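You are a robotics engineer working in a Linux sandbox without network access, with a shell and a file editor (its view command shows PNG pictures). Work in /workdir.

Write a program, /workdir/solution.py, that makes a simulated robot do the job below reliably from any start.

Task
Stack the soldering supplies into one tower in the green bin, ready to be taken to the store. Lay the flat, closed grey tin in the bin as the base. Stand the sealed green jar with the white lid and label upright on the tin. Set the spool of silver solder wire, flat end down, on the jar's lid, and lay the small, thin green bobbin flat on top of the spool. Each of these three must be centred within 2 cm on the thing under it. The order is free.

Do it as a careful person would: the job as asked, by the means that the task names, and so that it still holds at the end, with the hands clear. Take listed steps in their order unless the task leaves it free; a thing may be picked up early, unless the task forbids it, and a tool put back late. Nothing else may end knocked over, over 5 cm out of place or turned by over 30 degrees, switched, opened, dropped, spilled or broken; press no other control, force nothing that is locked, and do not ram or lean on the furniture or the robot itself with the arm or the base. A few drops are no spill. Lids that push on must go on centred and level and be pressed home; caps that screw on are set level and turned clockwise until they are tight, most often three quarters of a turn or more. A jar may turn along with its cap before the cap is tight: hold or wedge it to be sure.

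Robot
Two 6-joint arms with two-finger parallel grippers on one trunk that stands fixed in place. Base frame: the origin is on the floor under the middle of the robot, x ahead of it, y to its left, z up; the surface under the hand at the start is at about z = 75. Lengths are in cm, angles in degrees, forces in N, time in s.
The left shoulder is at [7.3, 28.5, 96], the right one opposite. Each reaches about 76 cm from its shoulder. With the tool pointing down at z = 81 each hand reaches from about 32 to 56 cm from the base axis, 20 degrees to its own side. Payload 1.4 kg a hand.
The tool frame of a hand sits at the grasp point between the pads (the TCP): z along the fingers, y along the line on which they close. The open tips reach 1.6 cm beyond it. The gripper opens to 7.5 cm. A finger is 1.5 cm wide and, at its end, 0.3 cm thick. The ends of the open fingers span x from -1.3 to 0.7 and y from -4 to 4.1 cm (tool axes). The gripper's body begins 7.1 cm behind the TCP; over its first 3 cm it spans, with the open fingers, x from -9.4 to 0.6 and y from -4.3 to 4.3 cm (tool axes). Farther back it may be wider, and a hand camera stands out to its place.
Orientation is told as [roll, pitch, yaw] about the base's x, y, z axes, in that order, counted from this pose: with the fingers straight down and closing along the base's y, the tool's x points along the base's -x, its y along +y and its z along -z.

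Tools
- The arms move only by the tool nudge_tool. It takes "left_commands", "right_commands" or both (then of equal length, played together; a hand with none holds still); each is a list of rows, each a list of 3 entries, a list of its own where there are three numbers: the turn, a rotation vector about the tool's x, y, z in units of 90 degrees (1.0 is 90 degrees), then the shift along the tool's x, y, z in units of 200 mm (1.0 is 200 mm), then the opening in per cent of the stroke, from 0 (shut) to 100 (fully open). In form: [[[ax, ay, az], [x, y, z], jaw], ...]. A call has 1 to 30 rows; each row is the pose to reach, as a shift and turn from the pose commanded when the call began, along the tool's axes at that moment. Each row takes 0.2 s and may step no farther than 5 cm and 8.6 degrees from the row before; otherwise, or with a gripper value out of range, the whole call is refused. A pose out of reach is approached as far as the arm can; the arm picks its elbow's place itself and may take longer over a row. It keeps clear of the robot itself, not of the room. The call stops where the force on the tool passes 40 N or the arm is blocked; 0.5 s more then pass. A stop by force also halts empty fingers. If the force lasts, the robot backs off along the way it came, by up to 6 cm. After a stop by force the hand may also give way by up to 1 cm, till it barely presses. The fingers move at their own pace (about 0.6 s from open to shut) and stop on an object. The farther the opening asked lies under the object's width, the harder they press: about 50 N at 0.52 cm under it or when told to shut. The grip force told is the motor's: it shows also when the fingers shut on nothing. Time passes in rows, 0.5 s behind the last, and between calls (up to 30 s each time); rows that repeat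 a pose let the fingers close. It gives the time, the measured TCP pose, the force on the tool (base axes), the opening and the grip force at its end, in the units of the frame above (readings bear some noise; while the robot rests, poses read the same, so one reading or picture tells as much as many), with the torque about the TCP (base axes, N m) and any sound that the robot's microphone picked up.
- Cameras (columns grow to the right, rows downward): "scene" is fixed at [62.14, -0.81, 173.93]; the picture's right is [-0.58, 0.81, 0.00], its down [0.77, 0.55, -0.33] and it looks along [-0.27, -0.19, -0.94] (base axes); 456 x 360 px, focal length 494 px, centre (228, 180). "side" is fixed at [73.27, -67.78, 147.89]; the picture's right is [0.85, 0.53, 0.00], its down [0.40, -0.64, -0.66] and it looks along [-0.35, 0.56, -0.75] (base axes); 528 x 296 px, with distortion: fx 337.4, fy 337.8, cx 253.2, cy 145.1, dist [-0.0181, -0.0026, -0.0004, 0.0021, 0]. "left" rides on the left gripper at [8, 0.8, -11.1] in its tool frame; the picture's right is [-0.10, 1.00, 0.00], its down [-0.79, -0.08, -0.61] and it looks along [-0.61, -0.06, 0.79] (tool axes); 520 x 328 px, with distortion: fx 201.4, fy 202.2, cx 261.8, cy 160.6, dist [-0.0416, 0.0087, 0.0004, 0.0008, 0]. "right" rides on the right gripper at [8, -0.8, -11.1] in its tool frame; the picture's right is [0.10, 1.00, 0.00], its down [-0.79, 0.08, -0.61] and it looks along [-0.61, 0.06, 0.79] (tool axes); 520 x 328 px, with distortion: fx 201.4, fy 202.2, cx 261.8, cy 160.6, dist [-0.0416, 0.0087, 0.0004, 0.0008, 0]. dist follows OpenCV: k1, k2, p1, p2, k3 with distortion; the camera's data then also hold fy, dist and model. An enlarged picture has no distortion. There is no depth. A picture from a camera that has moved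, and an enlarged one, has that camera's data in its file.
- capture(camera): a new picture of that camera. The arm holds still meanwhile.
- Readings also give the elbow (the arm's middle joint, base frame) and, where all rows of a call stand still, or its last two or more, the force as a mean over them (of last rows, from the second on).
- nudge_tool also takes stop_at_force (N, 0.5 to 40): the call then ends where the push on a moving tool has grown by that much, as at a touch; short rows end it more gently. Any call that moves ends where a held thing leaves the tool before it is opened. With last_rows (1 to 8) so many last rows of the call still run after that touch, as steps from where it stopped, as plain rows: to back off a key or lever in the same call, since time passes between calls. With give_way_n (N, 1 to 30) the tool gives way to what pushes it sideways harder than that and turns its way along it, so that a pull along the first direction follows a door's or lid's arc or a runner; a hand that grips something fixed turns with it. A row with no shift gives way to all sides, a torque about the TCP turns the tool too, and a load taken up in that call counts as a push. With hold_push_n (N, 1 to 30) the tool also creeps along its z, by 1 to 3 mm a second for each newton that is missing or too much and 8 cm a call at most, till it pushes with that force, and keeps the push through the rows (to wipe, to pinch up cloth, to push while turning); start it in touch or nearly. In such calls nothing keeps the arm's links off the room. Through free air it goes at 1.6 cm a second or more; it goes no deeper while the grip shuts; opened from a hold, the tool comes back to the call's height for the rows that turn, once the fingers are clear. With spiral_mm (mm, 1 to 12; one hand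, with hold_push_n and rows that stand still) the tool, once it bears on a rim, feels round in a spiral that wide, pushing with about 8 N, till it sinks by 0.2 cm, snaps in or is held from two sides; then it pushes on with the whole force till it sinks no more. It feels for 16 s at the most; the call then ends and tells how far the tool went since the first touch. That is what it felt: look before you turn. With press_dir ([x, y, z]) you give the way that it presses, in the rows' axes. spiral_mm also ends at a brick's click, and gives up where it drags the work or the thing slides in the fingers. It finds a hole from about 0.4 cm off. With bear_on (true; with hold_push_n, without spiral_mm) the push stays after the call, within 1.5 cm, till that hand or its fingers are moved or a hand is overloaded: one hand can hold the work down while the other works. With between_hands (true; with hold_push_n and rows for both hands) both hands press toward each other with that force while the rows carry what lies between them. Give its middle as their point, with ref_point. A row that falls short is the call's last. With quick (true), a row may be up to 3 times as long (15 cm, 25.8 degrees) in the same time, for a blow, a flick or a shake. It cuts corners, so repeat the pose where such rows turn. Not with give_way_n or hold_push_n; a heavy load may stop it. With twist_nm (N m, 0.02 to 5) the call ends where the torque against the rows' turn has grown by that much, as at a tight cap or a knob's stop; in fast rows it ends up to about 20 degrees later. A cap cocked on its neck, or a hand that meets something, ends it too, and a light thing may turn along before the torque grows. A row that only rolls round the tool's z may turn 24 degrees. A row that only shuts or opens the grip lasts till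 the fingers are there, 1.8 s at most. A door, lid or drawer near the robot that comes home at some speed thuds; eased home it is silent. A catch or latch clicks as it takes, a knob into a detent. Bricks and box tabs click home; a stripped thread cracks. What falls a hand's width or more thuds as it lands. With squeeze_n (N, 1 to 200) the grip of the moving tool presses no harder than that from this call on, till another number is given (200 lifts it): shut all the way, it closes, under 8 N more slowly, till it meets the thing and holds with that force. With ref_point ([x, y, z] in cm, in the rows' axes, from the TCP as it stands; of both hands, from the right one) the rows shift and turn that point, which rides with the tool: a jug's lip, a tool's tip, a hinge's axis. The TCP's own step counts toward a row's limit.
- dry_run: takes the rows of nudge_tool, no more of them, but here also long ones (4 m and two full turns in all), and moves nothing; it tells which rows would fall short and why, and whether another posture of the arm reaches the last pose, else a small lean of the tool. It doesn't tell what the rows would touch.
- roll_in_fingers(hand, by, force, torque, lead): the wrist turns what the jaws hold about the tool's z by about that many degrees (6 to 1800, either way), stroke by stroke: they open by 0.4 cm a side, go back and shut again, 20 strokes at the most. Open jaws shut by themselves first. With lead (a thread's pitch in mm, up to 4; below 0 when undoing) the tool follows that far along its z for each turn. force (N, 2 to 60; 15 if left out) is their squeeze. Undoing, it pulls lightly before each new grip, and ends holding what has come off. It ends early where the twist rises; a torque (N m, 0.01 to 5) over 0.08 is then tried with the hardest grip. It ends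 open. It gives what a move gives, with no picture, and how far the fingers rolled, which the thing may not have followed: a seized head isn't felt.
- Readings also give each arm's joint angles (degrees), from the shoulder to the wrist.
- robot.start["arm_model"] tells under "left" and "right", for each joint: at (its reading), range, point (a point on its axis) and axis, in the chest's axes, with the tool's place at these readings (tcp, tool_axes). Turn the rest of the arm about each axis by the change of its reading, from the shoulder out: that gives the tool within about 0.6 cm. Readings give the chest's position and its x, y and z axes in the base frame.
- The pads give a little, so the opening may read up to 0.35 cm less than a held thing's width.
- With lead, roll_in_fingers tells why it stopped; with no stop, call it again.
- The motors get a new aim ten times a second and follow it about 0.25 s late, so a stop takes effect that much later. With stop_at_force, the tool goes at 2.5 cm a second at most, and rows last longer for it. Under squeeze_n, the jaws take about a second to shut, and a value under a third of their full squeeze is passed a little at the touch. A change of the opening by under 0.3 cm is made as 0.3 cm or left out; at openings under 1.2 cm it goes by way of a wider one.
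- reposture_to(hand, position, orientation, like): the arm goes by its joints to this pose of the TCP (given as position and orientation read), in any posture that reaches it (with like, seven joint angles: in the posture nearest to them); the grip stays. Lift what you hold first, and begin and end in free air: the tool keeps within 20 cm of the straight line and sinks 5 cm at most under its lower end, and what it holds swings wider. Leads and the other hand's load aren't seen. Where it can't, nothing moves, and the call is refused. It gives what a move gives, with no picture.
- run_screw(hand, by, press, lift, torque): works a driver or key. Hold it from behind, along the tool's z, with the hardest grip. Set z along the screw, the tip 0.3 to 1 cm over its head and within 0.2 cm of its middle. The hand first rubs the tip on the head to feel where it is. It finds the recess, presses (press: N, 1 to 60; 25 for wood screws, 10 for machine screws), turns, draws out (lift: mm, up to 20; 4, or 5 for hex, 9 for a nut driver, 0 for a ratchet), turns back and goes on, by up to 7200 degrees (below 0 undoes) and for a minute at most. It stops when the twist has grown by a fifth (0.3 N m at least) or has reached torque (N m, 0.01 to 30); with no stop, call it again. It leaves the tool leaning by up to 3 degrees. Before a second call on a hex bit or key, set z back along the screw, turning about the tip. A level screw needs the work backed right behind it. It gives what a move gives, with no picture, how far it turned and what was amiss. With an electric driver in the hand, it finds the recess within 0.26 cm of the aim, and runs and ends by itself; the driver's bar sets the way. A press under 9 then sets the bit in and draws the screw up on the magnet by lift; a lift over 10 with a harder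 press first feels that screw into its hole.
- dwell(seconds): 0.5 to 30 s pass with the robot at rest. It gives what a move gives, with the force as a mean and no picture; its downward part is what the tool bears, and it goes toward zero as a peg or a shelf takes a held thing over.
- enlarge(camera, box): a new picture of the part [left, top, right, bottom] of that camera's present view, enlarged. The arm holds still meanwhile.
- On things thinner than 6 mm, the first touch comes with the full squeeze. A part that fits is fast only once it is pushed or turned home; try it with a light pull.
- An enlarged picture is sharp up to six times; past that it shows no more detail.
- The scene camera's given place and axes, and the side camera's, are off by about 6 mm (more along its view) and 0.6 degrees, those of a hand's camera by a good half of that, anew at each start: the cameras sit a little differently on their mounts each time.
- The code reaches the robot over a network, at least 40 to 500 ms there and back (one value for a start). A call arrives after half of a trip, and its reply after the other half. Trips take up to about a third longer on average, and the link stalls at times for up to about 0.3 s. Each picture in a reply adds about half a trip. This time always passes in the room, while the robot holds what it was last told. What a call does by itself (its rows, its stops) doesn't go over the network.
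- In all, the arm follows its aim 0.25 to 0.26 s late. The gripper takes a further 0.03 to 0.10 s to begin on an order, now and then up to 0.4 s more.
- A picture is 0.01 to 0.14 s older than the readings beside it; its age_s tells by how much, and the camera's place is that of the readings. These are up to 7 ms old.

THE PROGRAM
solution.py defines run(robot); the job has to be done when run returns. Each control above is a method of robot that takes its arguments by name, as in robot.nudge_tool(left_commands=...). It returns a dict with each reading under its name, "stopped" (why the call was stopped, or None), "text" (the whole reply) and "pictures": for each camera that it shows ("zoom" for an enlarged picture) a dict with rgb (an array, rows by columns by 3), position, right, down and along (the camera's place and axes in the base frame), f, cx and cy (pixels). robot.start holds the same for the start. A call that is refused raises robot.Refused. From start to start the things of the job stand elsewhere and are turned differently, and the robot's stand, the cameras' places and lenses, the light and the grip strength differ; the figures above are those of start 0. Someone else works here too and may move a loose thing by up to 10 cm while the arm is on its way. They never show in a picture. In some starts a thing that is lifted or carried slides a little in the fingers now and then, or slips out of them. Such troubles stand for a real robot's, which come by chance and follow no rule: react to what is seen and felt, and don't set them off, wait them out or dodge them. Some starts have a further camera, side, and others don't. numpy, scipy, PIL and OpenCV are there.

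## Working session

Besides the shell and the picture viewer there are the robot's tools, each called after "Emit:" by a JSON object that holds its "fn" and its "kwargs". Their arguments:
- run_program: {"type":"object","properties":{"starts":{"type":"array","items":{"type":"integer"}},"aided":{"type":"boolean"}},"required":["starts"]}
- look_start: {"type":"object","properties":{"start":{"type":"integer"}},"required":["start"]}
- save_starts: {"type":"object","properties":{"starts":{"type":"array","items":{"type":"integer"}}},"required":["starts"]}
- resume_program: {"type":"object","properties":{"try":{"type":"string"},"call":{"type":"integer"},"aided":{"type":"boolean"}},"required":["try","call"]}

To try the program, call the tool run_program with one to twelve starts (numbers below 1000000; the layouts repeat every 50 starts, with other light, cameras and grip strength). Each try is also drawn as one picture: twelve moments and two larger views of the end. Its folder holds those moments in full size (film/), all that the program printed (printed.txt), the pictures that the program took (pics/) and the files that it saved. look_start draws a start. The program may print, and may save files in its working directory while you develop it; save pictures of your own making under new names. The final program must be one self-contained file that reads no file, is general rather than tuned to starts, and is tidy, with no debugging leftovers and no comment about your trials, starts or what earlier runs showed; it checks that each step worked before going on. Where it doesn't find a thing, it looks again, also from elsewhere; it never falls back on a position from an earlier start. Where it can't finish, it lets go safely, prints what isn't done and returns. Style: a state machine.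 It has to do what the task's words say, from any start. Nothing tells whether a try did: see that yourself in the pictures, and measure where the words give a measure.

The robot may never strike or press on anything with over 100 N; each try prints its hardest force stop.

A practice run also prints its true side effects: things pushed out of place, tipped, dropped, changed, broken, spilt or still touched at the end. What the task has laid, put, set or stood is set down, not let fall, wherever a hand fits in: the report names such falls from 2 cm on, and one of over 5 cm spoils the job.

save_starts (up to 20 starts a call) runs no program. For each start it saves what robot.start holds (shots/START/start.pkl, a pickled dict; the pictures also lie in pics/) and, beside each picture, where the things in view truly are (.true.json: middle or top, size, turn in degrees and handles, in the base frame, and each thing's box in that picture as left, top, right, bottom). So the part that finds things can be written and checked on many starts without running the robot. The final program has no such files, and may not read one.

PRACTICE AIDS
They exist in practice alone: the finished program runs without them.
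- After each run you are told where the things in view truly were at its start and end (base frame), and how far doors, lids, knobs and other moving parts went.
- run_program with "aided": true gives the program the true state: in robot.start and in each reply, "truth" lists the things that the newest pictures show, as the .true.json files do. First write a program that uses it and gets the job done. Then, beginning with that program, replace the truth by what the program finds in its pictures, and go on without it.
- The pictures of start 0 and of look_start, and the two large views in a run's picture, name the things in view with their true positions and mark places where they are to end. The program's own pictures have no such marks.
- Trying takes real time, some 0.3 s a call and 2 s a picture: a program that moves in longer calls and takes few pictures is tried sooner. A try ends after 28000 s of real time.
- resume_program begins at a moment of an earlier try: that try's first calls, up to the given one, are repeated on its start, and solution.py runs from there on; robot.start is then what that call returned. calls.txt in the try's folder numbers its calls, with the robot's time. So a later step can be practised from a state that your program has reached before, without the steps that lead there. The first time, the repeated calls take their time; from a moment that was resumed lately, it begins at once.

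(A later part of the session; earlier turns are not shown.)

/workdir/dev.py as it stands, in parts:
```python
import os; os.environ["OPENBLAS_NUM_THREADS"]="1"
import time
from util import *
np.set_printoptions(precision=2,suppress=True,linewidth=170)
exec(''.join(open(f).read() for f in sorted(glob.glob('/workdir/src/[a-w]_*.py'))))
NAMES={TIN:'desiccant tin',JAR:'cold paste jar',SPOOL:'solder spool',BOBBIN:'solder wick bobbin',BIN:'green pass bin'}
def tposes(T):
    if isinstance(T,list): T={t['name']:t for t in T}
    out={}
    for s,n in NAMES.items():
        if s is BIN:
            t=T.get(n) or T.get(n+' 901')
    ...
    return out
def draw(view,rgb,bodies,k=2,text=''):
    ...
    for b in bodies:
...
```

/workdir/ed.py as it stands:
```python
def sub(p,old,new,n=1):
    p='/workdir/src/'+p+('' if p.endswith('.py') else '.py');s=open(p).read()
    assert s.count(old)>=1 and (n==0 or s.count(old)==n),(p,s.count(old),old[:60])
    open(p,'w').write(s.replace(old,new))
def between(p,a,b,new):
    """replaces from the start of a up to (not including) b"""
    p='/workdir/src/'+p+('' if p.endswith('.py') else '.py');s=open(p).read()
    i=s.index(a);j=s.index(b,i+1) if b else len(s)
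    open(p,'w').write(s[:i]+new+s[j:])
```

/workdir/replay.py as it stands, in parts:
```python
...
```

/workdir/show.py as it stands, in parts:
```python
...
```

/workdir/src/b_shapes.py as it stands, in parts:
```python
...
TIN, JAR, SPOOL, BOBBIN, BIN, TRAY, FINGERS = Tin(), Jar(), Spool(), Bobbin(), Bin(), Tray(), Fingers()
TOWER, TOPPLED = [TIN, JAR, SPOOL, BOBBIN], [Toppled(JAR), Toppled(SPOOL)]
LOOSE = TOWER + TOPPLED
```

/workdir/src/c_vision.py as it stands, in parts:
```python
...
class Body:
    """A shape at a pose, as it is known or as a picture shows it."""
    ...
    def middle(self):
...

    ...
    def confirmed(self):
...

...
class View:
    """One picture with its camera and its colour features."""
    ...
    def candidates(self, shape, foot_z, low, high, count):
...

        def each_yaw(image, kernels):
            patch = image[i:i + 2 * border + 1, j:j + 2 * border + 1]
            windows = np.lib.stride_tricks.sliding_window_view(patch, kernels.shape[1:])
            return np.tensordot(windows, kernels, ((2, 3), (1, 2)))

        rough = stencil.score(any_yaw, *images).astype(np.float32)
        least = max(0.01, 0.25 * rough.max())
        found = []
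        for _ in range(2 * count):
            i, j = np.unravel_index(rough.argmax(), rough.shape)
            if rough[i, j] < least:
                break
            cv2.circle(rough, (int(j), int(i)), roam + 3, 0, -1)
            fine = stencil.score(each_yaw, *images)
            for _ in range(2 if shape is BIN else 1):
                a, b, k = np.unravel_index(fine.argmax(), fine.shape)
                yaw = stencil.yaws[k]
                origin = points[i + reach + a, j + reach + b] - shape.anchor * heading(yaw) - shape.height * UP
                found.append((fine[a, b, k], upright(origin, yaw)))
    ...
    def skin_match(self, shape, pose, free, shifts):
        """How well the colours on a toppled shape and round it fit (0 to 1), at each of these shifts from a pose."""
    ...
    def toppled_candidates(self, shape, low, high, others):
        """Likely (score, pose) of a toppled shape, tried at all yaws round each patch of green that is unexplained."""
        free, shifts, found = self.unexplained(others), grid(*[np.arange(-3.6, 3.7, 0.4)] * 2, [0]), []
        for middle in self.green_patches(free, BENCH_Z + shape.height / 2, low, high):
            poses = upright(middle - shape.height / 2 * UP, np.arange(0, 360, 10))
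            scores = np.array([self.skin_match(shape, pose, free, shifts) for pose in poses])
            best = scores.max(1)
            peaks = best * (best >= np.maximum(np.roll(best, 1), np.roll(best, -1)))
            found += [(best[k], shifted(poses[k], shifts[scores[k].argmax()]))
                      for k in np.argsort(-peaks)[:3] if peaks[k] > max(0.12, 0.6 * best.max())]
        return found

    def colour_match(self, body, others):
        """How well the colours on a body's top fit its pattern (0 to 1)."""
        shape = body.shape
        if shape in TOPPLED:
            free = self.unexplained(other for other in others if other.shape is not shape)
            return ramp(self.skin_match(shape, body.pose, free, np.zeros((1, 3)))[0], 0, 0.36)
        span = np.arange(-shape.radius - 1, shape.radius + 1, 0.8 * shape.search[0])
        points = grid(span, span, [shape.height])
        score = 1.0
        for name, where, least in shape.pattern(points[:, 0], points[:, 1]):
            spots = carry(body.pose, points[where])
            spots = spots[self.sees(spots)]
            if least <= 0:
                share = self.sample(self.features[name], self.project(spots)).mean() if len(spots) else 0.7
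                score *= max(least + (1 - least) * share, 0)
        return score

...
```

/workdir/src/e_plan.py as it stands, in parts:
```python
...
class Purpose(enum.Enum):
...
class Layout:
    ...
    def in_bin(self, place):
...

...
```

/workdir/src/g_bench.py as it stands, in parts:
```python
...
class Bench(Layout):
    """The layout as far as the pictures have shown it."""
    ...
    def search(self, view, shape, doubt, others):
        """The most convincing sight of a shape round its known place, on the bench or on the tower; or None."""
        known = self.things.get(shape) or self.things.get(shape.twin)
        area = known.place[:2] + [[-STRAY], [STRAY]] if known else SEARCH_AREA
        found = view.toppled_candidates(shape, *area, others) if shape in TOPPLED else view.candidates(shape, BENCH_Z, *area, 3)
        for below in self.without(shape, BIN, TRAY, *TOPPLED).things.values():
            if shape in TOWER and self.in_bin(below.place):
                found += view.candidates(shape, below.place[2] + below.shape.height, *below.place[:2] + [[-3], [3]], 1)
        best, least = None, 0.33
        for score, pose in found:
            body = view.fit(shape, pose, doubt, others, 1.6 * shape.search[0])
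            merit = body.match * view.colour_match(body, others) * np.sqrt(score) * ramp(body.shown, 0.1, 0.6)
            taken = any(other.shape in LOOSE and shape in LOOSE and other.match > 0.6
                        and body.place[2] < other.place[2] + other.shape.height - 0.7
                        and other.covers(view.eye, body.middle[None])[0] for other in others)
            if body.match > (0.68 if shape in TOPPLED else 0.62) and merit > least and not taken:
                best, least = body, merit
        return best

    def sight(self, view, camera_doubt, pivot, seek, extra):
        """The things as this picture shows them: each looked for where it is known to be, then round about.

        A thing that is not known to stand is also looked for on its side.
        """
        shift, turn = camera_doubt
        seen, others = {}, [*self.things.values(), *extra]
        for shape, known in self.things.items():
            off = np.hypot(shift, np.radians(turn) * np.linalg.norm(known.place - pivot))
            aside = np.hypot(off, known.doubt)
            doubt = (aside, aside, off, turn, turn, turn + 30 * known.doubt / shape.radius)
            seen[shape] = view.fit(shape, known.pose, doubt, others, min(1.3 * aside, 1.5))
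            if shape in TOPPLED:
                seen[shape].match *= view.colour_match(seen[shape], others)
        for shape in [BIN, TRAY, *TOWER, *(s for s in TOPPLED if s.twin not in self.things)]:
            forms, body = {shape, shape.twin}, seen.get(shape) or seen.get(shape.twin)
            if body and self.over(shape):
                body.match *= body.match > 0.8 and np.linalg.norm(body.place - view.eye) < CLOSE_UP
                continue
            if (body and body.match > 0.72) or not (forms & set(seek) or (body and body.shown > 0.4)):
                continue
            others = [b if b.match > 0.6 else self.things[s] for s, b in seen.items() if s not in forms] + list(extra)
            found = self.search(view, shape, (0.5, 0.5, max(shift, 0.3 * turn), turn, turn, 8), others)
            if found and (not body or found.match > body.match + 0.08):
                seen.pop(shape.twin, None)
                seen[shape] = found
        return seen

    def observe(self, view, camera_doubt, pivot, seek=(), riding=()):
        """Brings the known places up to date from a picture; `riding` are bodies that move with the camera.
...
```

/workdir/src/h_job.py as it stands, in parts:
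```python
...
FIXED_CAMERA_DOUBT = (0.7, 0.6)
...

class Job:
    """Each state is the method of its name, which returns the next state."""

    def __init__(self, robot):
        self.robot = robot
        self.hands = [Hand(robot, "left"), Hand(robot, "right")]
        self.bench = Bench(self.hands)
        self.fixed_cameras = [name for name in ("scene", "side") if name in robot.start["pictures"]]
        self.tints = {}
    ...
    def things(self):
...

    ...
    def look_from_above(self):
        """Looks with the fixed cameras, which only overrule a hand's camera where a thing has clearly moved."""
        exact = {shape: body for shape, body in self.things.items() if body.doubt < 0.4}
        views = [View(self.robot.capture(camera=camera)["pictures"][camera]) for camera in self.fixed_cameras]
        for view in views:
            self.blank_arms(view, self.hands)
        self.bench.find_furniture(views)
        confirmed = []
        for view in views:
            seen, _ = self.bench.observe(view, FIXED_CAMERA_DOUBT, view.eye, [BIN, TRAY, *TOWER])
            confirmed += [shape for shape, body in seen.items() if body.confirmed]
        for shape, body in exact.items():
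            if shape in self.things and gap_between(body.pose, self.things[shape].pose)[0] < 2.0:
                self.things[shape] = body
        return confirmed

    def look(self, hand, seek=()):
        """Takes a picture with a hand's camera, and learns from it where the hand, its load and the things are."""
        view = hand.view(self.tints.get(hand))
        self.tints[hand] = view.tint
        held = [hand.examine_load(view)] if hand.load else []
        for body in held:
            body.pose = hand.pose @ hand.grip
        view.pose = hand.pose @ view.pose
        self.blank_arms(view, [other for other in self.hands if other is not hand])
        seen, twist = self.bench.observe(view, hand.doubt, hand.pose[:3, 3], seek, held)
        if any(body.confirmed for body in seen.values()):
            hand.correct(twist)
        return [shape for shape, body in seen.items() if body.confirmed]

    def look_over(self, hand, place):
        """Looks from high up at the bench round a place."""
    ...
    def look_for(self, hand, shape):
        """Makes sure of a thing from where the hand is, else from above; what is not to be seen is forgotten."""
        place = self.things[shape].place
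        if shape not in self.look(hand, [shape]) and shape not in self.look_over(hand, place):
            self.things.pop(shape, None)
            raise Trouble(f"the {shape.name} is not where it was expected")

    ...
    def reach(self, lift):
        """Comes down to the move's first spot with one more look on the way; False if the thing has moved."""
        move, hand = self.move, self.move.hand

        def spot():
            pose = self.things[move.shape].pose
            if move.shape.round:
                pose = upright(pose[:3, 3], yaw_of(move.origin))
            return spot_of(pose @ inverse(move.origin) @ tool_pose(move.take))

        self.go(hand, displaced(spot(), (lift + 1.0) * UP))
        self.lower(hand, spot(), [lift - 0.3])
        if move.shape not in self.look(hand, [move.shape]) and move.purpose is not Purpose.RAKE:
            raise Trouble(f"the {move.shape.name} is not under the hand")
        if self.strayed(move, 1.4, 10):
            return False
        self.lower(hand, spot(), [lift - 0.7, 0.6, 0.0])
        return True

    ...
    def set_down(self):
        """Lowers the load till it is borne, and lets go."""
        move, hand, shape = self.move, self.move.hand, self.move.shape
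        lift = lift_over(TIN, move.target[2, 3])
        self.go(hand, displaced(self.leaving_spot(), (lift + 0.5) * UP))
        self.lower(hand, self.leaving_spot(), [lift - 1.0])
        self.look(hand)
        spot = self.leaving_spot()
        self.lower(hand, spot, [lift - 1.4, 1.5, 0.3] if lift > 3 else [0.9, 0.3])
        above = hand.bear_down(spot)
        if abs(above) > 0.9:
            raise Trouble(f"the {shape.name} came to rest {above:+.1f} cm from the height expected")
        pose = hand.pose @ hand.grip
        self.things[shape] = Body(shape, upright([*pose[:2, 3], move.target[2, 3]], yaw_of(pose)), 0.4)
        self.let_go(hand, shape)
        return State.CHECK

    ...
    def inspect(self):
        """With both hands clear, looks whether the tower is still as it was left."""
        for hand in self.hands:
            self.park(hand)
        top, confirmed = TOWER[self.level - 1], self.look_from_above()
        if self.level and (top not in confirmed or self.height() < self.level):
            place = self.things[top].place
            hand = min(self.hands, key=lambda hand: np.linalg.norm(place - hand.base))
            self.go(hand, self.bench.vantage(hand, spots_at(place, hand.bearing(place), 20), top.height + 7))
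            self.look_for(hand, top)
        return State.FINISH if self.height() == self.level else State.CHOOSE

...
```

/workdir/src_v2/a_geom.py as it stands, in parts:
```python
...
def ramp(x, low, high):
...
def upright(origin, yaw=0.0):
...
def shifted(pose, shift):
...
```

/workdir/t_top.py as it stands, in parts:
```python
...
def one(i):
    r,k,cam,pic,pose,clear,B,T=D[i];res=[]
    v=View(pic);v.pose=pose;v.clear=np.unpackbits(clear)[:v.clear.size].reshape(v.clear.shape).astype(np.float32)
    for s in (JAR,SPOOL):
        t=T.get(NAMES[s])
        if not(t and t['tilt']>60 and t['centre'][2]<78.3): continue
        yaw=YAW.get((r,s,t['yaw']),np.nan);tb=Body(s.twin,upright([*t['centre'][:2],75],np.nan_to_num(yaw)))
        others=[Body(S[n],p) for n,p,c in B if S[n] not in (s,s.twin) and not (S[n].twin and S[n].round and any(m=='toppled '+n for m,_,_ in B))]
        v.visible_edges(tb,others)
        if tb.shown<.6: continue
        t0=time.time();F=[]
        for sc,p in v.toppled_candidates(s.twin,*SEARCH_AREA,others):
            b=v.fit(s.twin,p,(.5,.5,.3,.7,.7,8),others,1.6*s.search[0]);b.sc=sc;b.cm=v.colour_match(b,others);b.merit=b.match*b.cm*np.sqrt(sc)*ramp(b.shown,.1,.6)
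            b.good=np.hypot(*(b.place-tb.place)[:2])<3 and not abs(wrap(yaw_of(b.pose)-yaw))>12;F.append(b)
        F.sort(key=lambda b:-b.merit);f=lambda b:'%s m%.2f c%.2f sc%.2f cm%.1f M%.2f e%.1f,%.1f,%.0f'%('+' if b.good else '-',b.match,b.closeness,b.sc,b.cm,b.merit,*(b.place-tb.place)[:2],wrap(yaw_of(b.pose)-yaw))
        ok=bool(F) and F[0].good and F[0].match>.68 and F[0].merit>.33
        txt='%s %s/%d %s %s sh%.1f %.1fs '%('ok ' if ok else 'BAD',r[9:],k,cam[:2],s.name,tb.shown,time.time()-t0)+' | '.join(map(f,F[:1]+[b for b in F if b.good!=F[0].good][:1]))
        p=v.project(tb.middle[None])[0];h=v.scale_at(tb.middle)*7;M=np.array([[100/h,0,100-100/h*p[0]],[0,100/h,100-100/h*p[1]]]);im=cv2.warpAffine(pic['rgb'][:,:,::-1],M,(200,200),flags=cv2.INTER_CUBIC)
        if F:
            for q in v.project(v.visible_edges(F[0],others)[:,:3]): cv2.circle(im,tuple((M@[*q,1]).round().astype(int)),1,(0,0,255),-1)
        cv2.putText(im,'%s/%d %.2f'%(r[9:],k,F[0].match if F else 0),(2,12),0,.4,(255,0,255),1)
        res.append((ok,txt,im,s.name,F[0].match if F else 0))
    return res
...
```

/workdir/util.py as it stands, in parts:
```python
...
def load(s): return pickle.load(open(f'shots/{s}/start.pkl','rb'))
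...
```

View /workdir/pics/b.png

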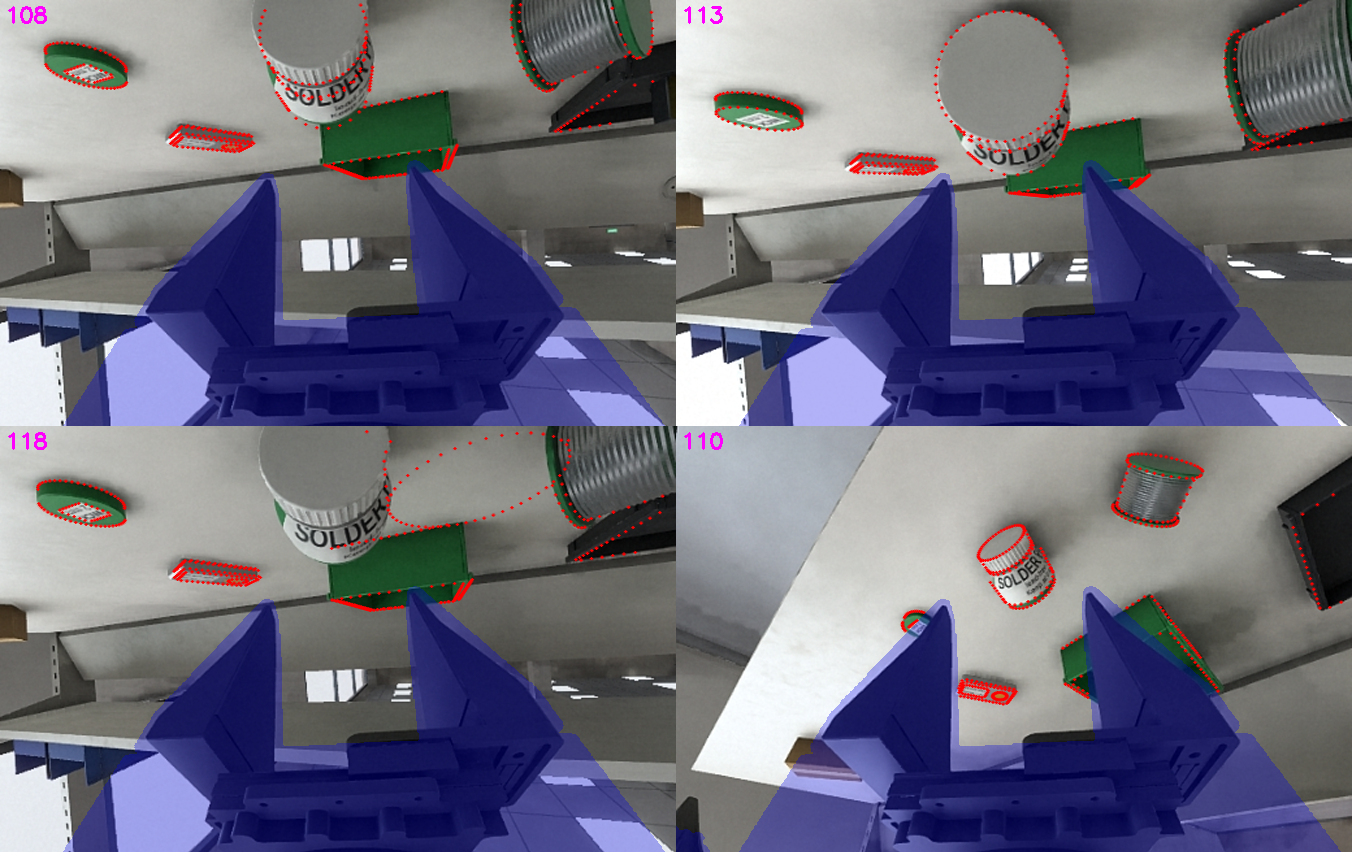

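View /workdir/pics/a.png

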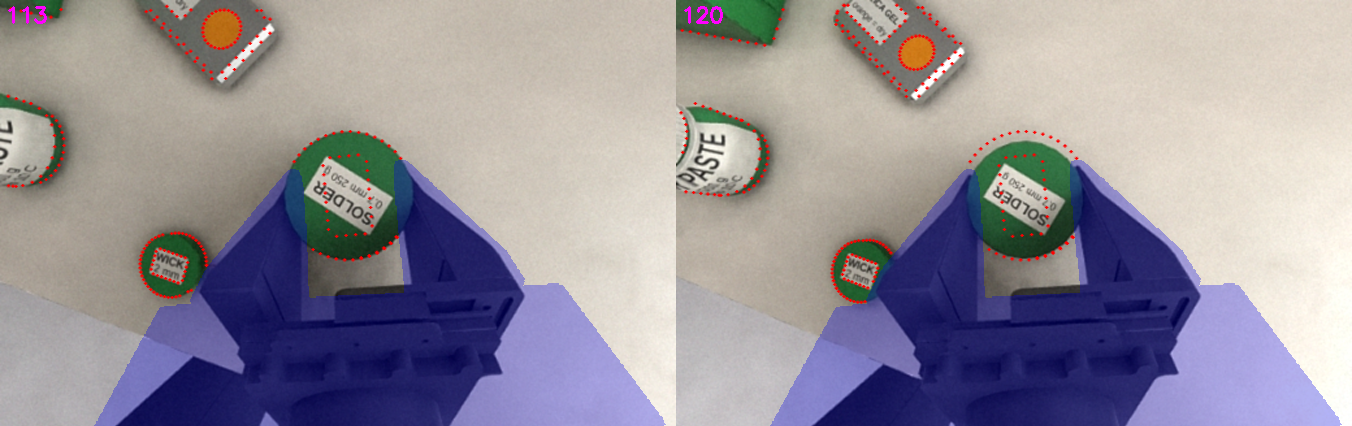

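```bash
cd /workdir && cat > t_width.py <<'EOF'
import pickle,glob,numpy as np
from scipy.spatial.transform import Rotation as R
rows=[]
for d in sorted(glob.glob('runs/01[1-8]*')):
    try: log,_=pickle.load(open(d+'/log.pkl','rb'))
    except Exception: continue
    for h in ('left','right'):
        cur=None
        for i,(k,kw,o) in enumerate(log):
            c=kw.get(h+'_commands')
            if not c: continue
            if c[0][2]==0:
                if cur is None:
                    z=R.from_euler('xyz',o[h+'_orientation'],degrees=True).apply([0,0,-1]);cur=[d[5:],i,np.degrees(np.arccos(-z[2])),o[h+'_finger_force'],[]]
                cur[4].append(o[h+'_width'])
            elif cur: rows.append(cur);cur=None
J=[r for r in rows if r[4][0]>5.9]
print(len(J),'first',np.percentile([r[4][0] for r in J],[0,10,25,50,90]),'lean',np.percentile([r[2] for r in J],[0,50,90,100]))
for r in J:
    if min(r[4])<5.97: print(r[0],r[1],'lean %.0f F%s'%(r[2],r[3]),r[4])
EOF
python3 t_width.py; grep -n -B7 -m1 "not under" runs/018_start34/debug.txt | cut -c1-200; grep -n "squeeze" -r src_v1 | head; cat t_fixed.py
```

```text
69 first [5.94 5.98 6.04 6.09 6.14] lean [ 9.57775839 24.35579188 34.8244281  42.73781055]
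011_start1 119 lean 38 F35.0 [6.04, 6.04, 6.01, 6.01, 6.01, 6.01, 5.95, 5.95, 5.95]
013_start19 150 lean 36 F36.9 [6.04, 6.04, 5.94, 5.94, 5.94, 5.94, 5.94, 5.94, 5.94]
014_start56 64 lean 21 F32.7 [6.12, 3.95]
014_start57 60 lean 36 F35.9 [5.96, 5.96, 5.96, 5.96, 5.96, 5.96, 5.96, 5.96, 5.96]
014_start59 64 lean 30 F33.5 [6.12, 6.12, 2.13]
014_start59 83 lean 30 F33.4 [5.95, 5.95, 5.95, 5.95, 5.95, 5.95, 5.95, 5.95, 5.95]
014_start63 18 lean 26 F34.8 [5.94, 3.24]
017_start28 66 lean 23 F34.0 [6.13, 4.61]
018_start40 43 lean 25 F37.8 [5.94, 5.94, 5.94, 5.94, 5.94, 5.94, 5.94, 5.94, 5.94, 5.94]
018_start41 43 lean 21 F37.4 [5.96, 5.96, 3.17]
018_start47 66 lean 15 F36.4 [5.98, 5.98, 5.94, 5.94, 5.94, 5.94, 5.94, 5.94, 5.94, 5.94]
018_start48 66 lean 29 F40.4 [6.12, 6.12, 0.55]
151-left hand, bobbin: set it on the tower
152-[choose -> APPROACH] t=206 cpu=18 cost 2.6 take [ 55.   3.  77. -74.  25.   0.] leave [ 58.  17.  89. -14.  25.   0.]
153-  #137 l to(2) [ 52.    4.9  85.  -74.1  25.    0. ] err [0.1 0.  0. ] 0.2 lead [-0.4 -0.2 -0.9] [ 0.3  0.8 -0.7]
154-  #138 look [0.2 0.4 0.1] [0.1 0.4 0.1] bin m0.89 s0.3 e+0.7,+0.5 | bob m0.96 s0.8 e+0.8,+0.5 | spo m1.00 s0.2 e+0.7,+0.5
155-  #139 l to(1) [ 55.4   3.   79.6 -74.1  25.    0. ] err [0.3 0.1 0.2] 0.3 lead [-0.4 -0.1 -0.7] [0.7 0.7 0.1]
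156-  #140 l to(1) [ 55.4   3.   78.3 -74.1  25.    0. ] err [-0.3 -0.  -0.2] 0.5 lead [-0.2 -0.1 -0.5] [0.6 0.3 0.1]
157-  #141 look [-0.1  0.1 -0. ] [-0.1 -0.1  0.1] bin m1.00 s0.2 e+0.8,+0.5 | tin? m0.00 s0.1 e+0.8,+0.5
158:GRASP: the bobbin is not under the hand
src_v1/f_hand.py:114:        self.play([self.aim], squeeze_n=SQUEEZE)
from dev import *
import sys
t0=time.time();R={}
for s in range(50):
    st=load(s);P=tposes(truth(s))
    for c in ('scene','side'):
        v=View(st['pictures'][c])
        for sh in NAMES:
            for sc,pose in v.candidates(sh,75,(15,-55),(88,55),3):
                b=Body(sh,pose);v.fit([b],slack=0.8 if sh is BIN else 0.4)
                e=np.linalg.norm(b.place-P[sh][:3,3]); ye=wrap(yaw_of(b.pose)-yaw_of(P[sh]),sh.period or 1e-3)
                R.setdefault(sh.name,[]).append((s,c=='side',sc,b.match,v.colour_match(b),b.shown,e,ye))
print(time.time()-t0)
pickle.dump(R,open('fixed.pkl','wb'))
for n,r in R.items():
    r=np.array(r);q=r[:,3]*r[:,4];ok=(r[:,6]<3.5)&(abs(r[:,7])<10)
    best={}
    for i,x in enumerate(r):
        k=(x[0],x[1])
        if k not in best or q[i]*x[2]**.5>q[best[k]]*r[best[k],2]**.5: best[k]=i
    I=np.array(list(best.values()));g=I[ok[I]];b=I[~ok[I]]
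    print(n,'right',len(g),'wrong',len(b),'err',np.percentile(r[g,6],[50,90]),'yaw',np.percentile(abs(r[g,7]),[50,95]))
    print('  right: templ',np.percentile(r[g,2],[0,10,50]),'match',np.percentile(r[g,3],[0,10,50]),'col',np.percentile(r[g,4],[0,10,50]))
    w=np.where(r[:,6]>5)[0];w=np.union1d(w,b).astype(int);print(r[w[np.argsort(-q[w]*r[w,2]**.5)][:4]])
```

```bash
cd /workdir && K=1 python3 show.py 18/34 138 141; cat > t_close.py <<'EOF'
"""closeness of accepted search results, true or false, over logged runs (each thing searched as if unknown)"""
from dev import *
import sys
S={s.name:s for s in [*LOOSE,BIN,TRAY]}
def one(d):
    log,obs=pickle.load(open(d+'/log.pkl','rb'));out=[]
    for n,pose,clear,B in obs[::2]:
        for k in (n,n-1):
            if log[k][0]!='capture': continue
            (cam,pic),=log[k][2]['pictures'].items()
            if (pic['rgb'].shape[0]*pic['rgb'].shape[1]+7)//8==len(clear): break
        T={t['name']:t for t in log[k][2].get('truth') or []}
        v=View(pic);v.pose=pose;v.clear=np.unpackbits(clear)[:v.clear.size].reshape(v.clear.shape).astype(np.float32)
        for s in LOOSE:
            b=Bench([]);b.things={S[m]:Body(S[m],p) for m,p,c in B if S[m] not in (s,s.twin)}
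            for (m,p,c) in B:
                if S[m] in b.things: b.things[S[m]].match=.8*c
            f=b.search(v,s,(.5,.5,.3,.7,.7,8),list(b.things.values()))
            if f:
                t=T.get(NAMES.get(s) or NAMES[s.twin]);good=bool(t) and np.linalg.norm(f.middle-t['centre'])<3.5 and (t['tilt']>45)==(s in TOPPLED)
                held=bool(t) and t['centre'][2]>78.4 and not b.in_bin(np.array(t['centre']))
                out.append((s.name,good,f.match,f.closeness,f.shown,d[5:],k,cam,f.middle.round(),t and t['centre']))
    return out
if __name__=='__main__':
    import multiprocessing as mp
    R=sum(mp.Pool(2).map(one,sorted(glob.glob('runs/018*'))+['runs/020_start79','runs/020_start70'],1),[]);pickle.dump(R,open('close.pkl','wb'))
    for s in LOOSE:
        g=np.array([r[2:5] for r in R if r[0]==s.name and r[1]]);print(s.name,len(g),'closeness',np.percentile(g[:,1],[0,2,10,50]))
        bad=[r for r in R if r[0]==s.name and not r[1]];print('  false',len(bad))
        for r in sorted(bad,key=lambda r:r[3])[:7]: print('   m%.2f c%.2f s%.1f'%r[2:5],*r[5:])
EOF
time python3 t_close.py
```

```text
tin 111 closeness [0.44 0.52 0.57 0.67]
  false 0
jar 66 closeness [0.42 0.52 0.55 0.65]
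  false 3
   m0.71 c0.39 s0.6 020_start79 118 left [37.  8. 78.] [41.1, 2.8, 78.1]
   m0.72 c0.49 s0.6 018_start36 64 left [52. 20. 78.] [47.9, 23.1, 79.8]
   m0.92 c0.71 s0.8 018_start36 81 side [51. 22. 78.] [47.9, 23.1, 79.8]
spool 98 closeness [0.39 0.51 0.53 0.64]
  false 1
   m0.92 c0.45 s0.7 018_start34 161 scene [62. 15. 79.] [58.0, 16.0, 85.1]
bobbin 178 closeness [0.42 0.63 0.71 0.79]
  false 0
toppled jar 42 closeness [0.49 0.51 0.54 0.56]
  false 0
toppled spool 7 closeness [0.53 0.54 0.58 0.68]
  false 0
real	2m20.016s
user	3m51.212s
sys	0m6.112s
```

View /workdir/pics/a.png

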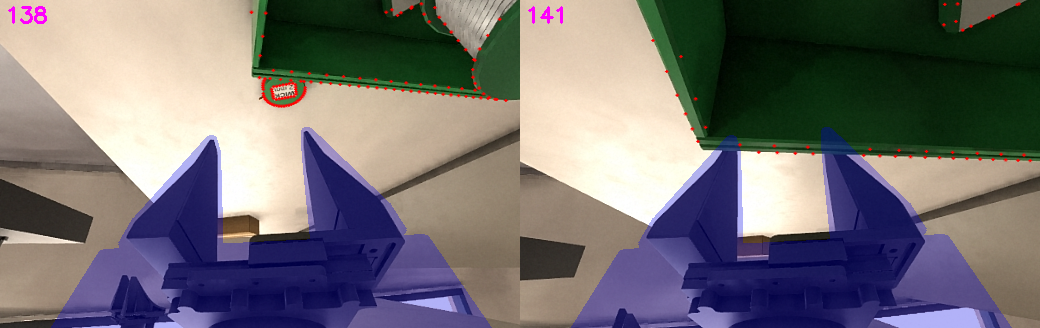

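```bash
cd /workdir && cat > /tmp/e6.py <<'EOF'
from ed import *
sub('g_bench','''            if body.match > (0.68 if shape in TOPPLED else 0.62) and merit > least and not taken:''','''            if body.match > 0.62 and merit > least and not taken and (shape not in LOOSE or body.closeness > 0.45):''')
sub('g_bench','''            if shape in TOPPLED:
                seen[shape].match *= view.colour_match(seen[shape], others)
''','''            if shape in TOPPLED:
                turned = Body(shape, seen[shape].pose @ upright([0, 0, 0], 180))
                seen[shape].match *= view.colour_match(turned, others) <= 1.6 * view.colour_match(seen[shape], others) + 0.1
''')
sub('c_vision','''            return ramp(self.skin_match(shape, body.pose, free, np.zeros((1, 3)))[0], 0, 0.36)''','''            return 1.5 * self.skin_match(shape, body.pose, free, np.zeros((1, 3)))[0]''')
sub('c_vision','''"""How well the colours on a body's top fit its pattern (0 to 1)."""''','''"""How well the colours on a body fit its pattern (0 to about 1)."""''')
sub('h_job','''        return [shape for shape, body in seen.items() if body.confirmed]

    def look_over''','''        return seen

    def look_over''')
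sub('h_job','''        if shape not in self.look(hand, [shape]) and shape not in self.look_over(hand, place):''','''        if shape not in confirmed(self.look(hand, [shape])) and shape not in confirmed(self.look_over(hand, place)):''')
sub('h_job','''        if any(body.confirmed for body in seen.values()):''','''        if confirmed(seen):''')
sub('h_job','''        confirmed = []
        for view in views:
            seen, _ = self.bench.observe(view, FIXED_CAMERA_DOUBT, view.eye, [BIN, TRAY, *TOWER])
            confirmed += [shape for shape, body in seen.items() if body.confirmed]
''','''        found = []
        for view in views:
            found += confirmed(self.bench.observe(view, FIXED_CAMERA_DOUBT, view.eye, [BIN, TRAY, *TOWER])[0])
''')
sub('h_job','''        return confirmed

''','''        return found

''')
sub('h_job','''top, confirmed = TOWER[self.level - 1], self.look_from_above()
        if self.level and (top not in confirmed or''','''top, found = TOWER[self.level - 1], self.look_from_above()
        if self.level and (top not in found or''')
sub('h_job','''class Job:''','''def confirmed(seen):
    return [shape for shape, body in seen.items() if body.confirmed]


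class Job:''')
sub('h_job','''        if move.shape not in self.look(hand, [move.shape]) and move.purpose is not Purpose.RAKE:
''','''        body = self.look(hand, [move.shape]).get(move.shape)
        if not body or not (body.confirmed or body.shown < 0.25 or move.purpose is Purpose.RAKE):
            hand.bad_spots.append(move.take)
''')
sub('h_job','''        if abs(above) > 0.9:
''','''        if abs(above) > 0.9:
            if abs(above) < 1.8:  # unless the next picture tells otherwise, it has slid in the fingers
                hand.grip = shifted(hand.grip, -above * hand.pose[2, :3])
''')
EOF
PYTHONPATH=. python3 /tmp/e6.py; python3 replay.py 20/79 113 2>&1 | tail -3 | cut -c1-100; sed -i 's/match>.68/match>.62 and F[0].closeness>.45/' t_top.py; python3 t_top.py | grep -E "^(jar|spool)"; (time python3 t_plan.py > plan2.txt) 2>&1 | grep real; grep -c . plan2.txt; grep -i "fail" plan2.txt | cut -c1-300; head -c 900 plan2.txt
```

```text
  #18 jaws 0.0 -> 6.03 F34.1 z78.11
SLIDE: the jaws did not shut on the bin's wall
END (19, 'dwell')
jar 56 73 [0.72 0.79 0.82]
spool 24 48 [0.74 0.85 0.89]
real	1m57.601s
50
0 0s tin r l20 c3|jar r l20 c0|spo r l20 c0|bob r l34 c2
1 10s RAKE(-2,3) tin r l0 b52 c23|RELAY(-4,-7) jar l l20 c17|RAKE(-4,-1) tin r l0 b52 c12|tin r l44 c6|jar l l38 c1|spo l l38 c1|bob l l38 c2
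2 0s tin r l20 c3|jar r l20 c0|spo r l20 c0|bob r l20 c0
3 10s RELAY(0,9) spo l l20 c1|RELAY(-16,1) jar l l20 c1|SLIDE(-15,0) bin l l44 c5|tin r l41 c9|jar l l25 c0|spo l l25 c0|bob r l38 c2|back l l36 c2
4 8s RAKE(-1,-1) tin r l0 b52 c15|RELAY(-7,1) tin r l47 c12|tin r l25 c3|jar r l25 c0|spo r l25 c0|bob r l25 c0
5 16s RELAY(-19,1) jar l l25 c1|SLIDE(-12,3) bin r l56 c9|RAKE(-3,-4) tin r l0 b-60 c53|RAKE(0,-2) tin r l0 b-52 c54|RAKE(-4,-4) tin r l0 b60 c56|RAKE(-6,2) tin r l0 b52 c11|tin r l47 c7|jar l l34 c1|spo l l34 c1|bob l l34 c1|back l l48 c5
6 2s RELAY(-4,-2) tin r l30 c6|tin l l20 c1|jar l l20 c0|spo l l20 c0|bob l l20 c0
7 1s tin r l30 c6|jar l l20 c0|spo l l25 c0|bob l l25 c0
8 5s
```

```bash
cd /workdir && cat build.sh && wc -l src/*.py && ls runs | tail -20
```

```text
#!/bin/sh
cd /workdir
if [ "$1" = final ]; then cat src/[a-w]_*.py > solution.py; else cat src/[a-w]_*.py src/x_debug.py $1 > solution.py; fi
python3 -c "import ast;ast.parse(open('solution.py').read())" && wc -l solution.py
   139 src/a_geom.py
   323 src/b_shapes.py
   347 src/c_vision.py
    92 src/d_arm.py
   524 src/e_plan.py
   209 src/f_hand.py
   152 src/g_bench.py
   383 src/h_job.py
    57 src/x_debug.py
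    22 src/x_exp2.py
    22 src/x_exp3.py
    17 src/x_exp4.py
    18 src/x_exp5.py
    46 src/x_exp6.py
    30 src/x_probe.py
  2381 total
018_start38
018_start39
018_start40
018_start41
018_start42
018_start44
018_start47
018_start48
019_start70
019_start73
019_start76
019_start77
019_start79
019_start82
020_start70
020_start76
020_start79
020_start82
020_start83
020_start85
```

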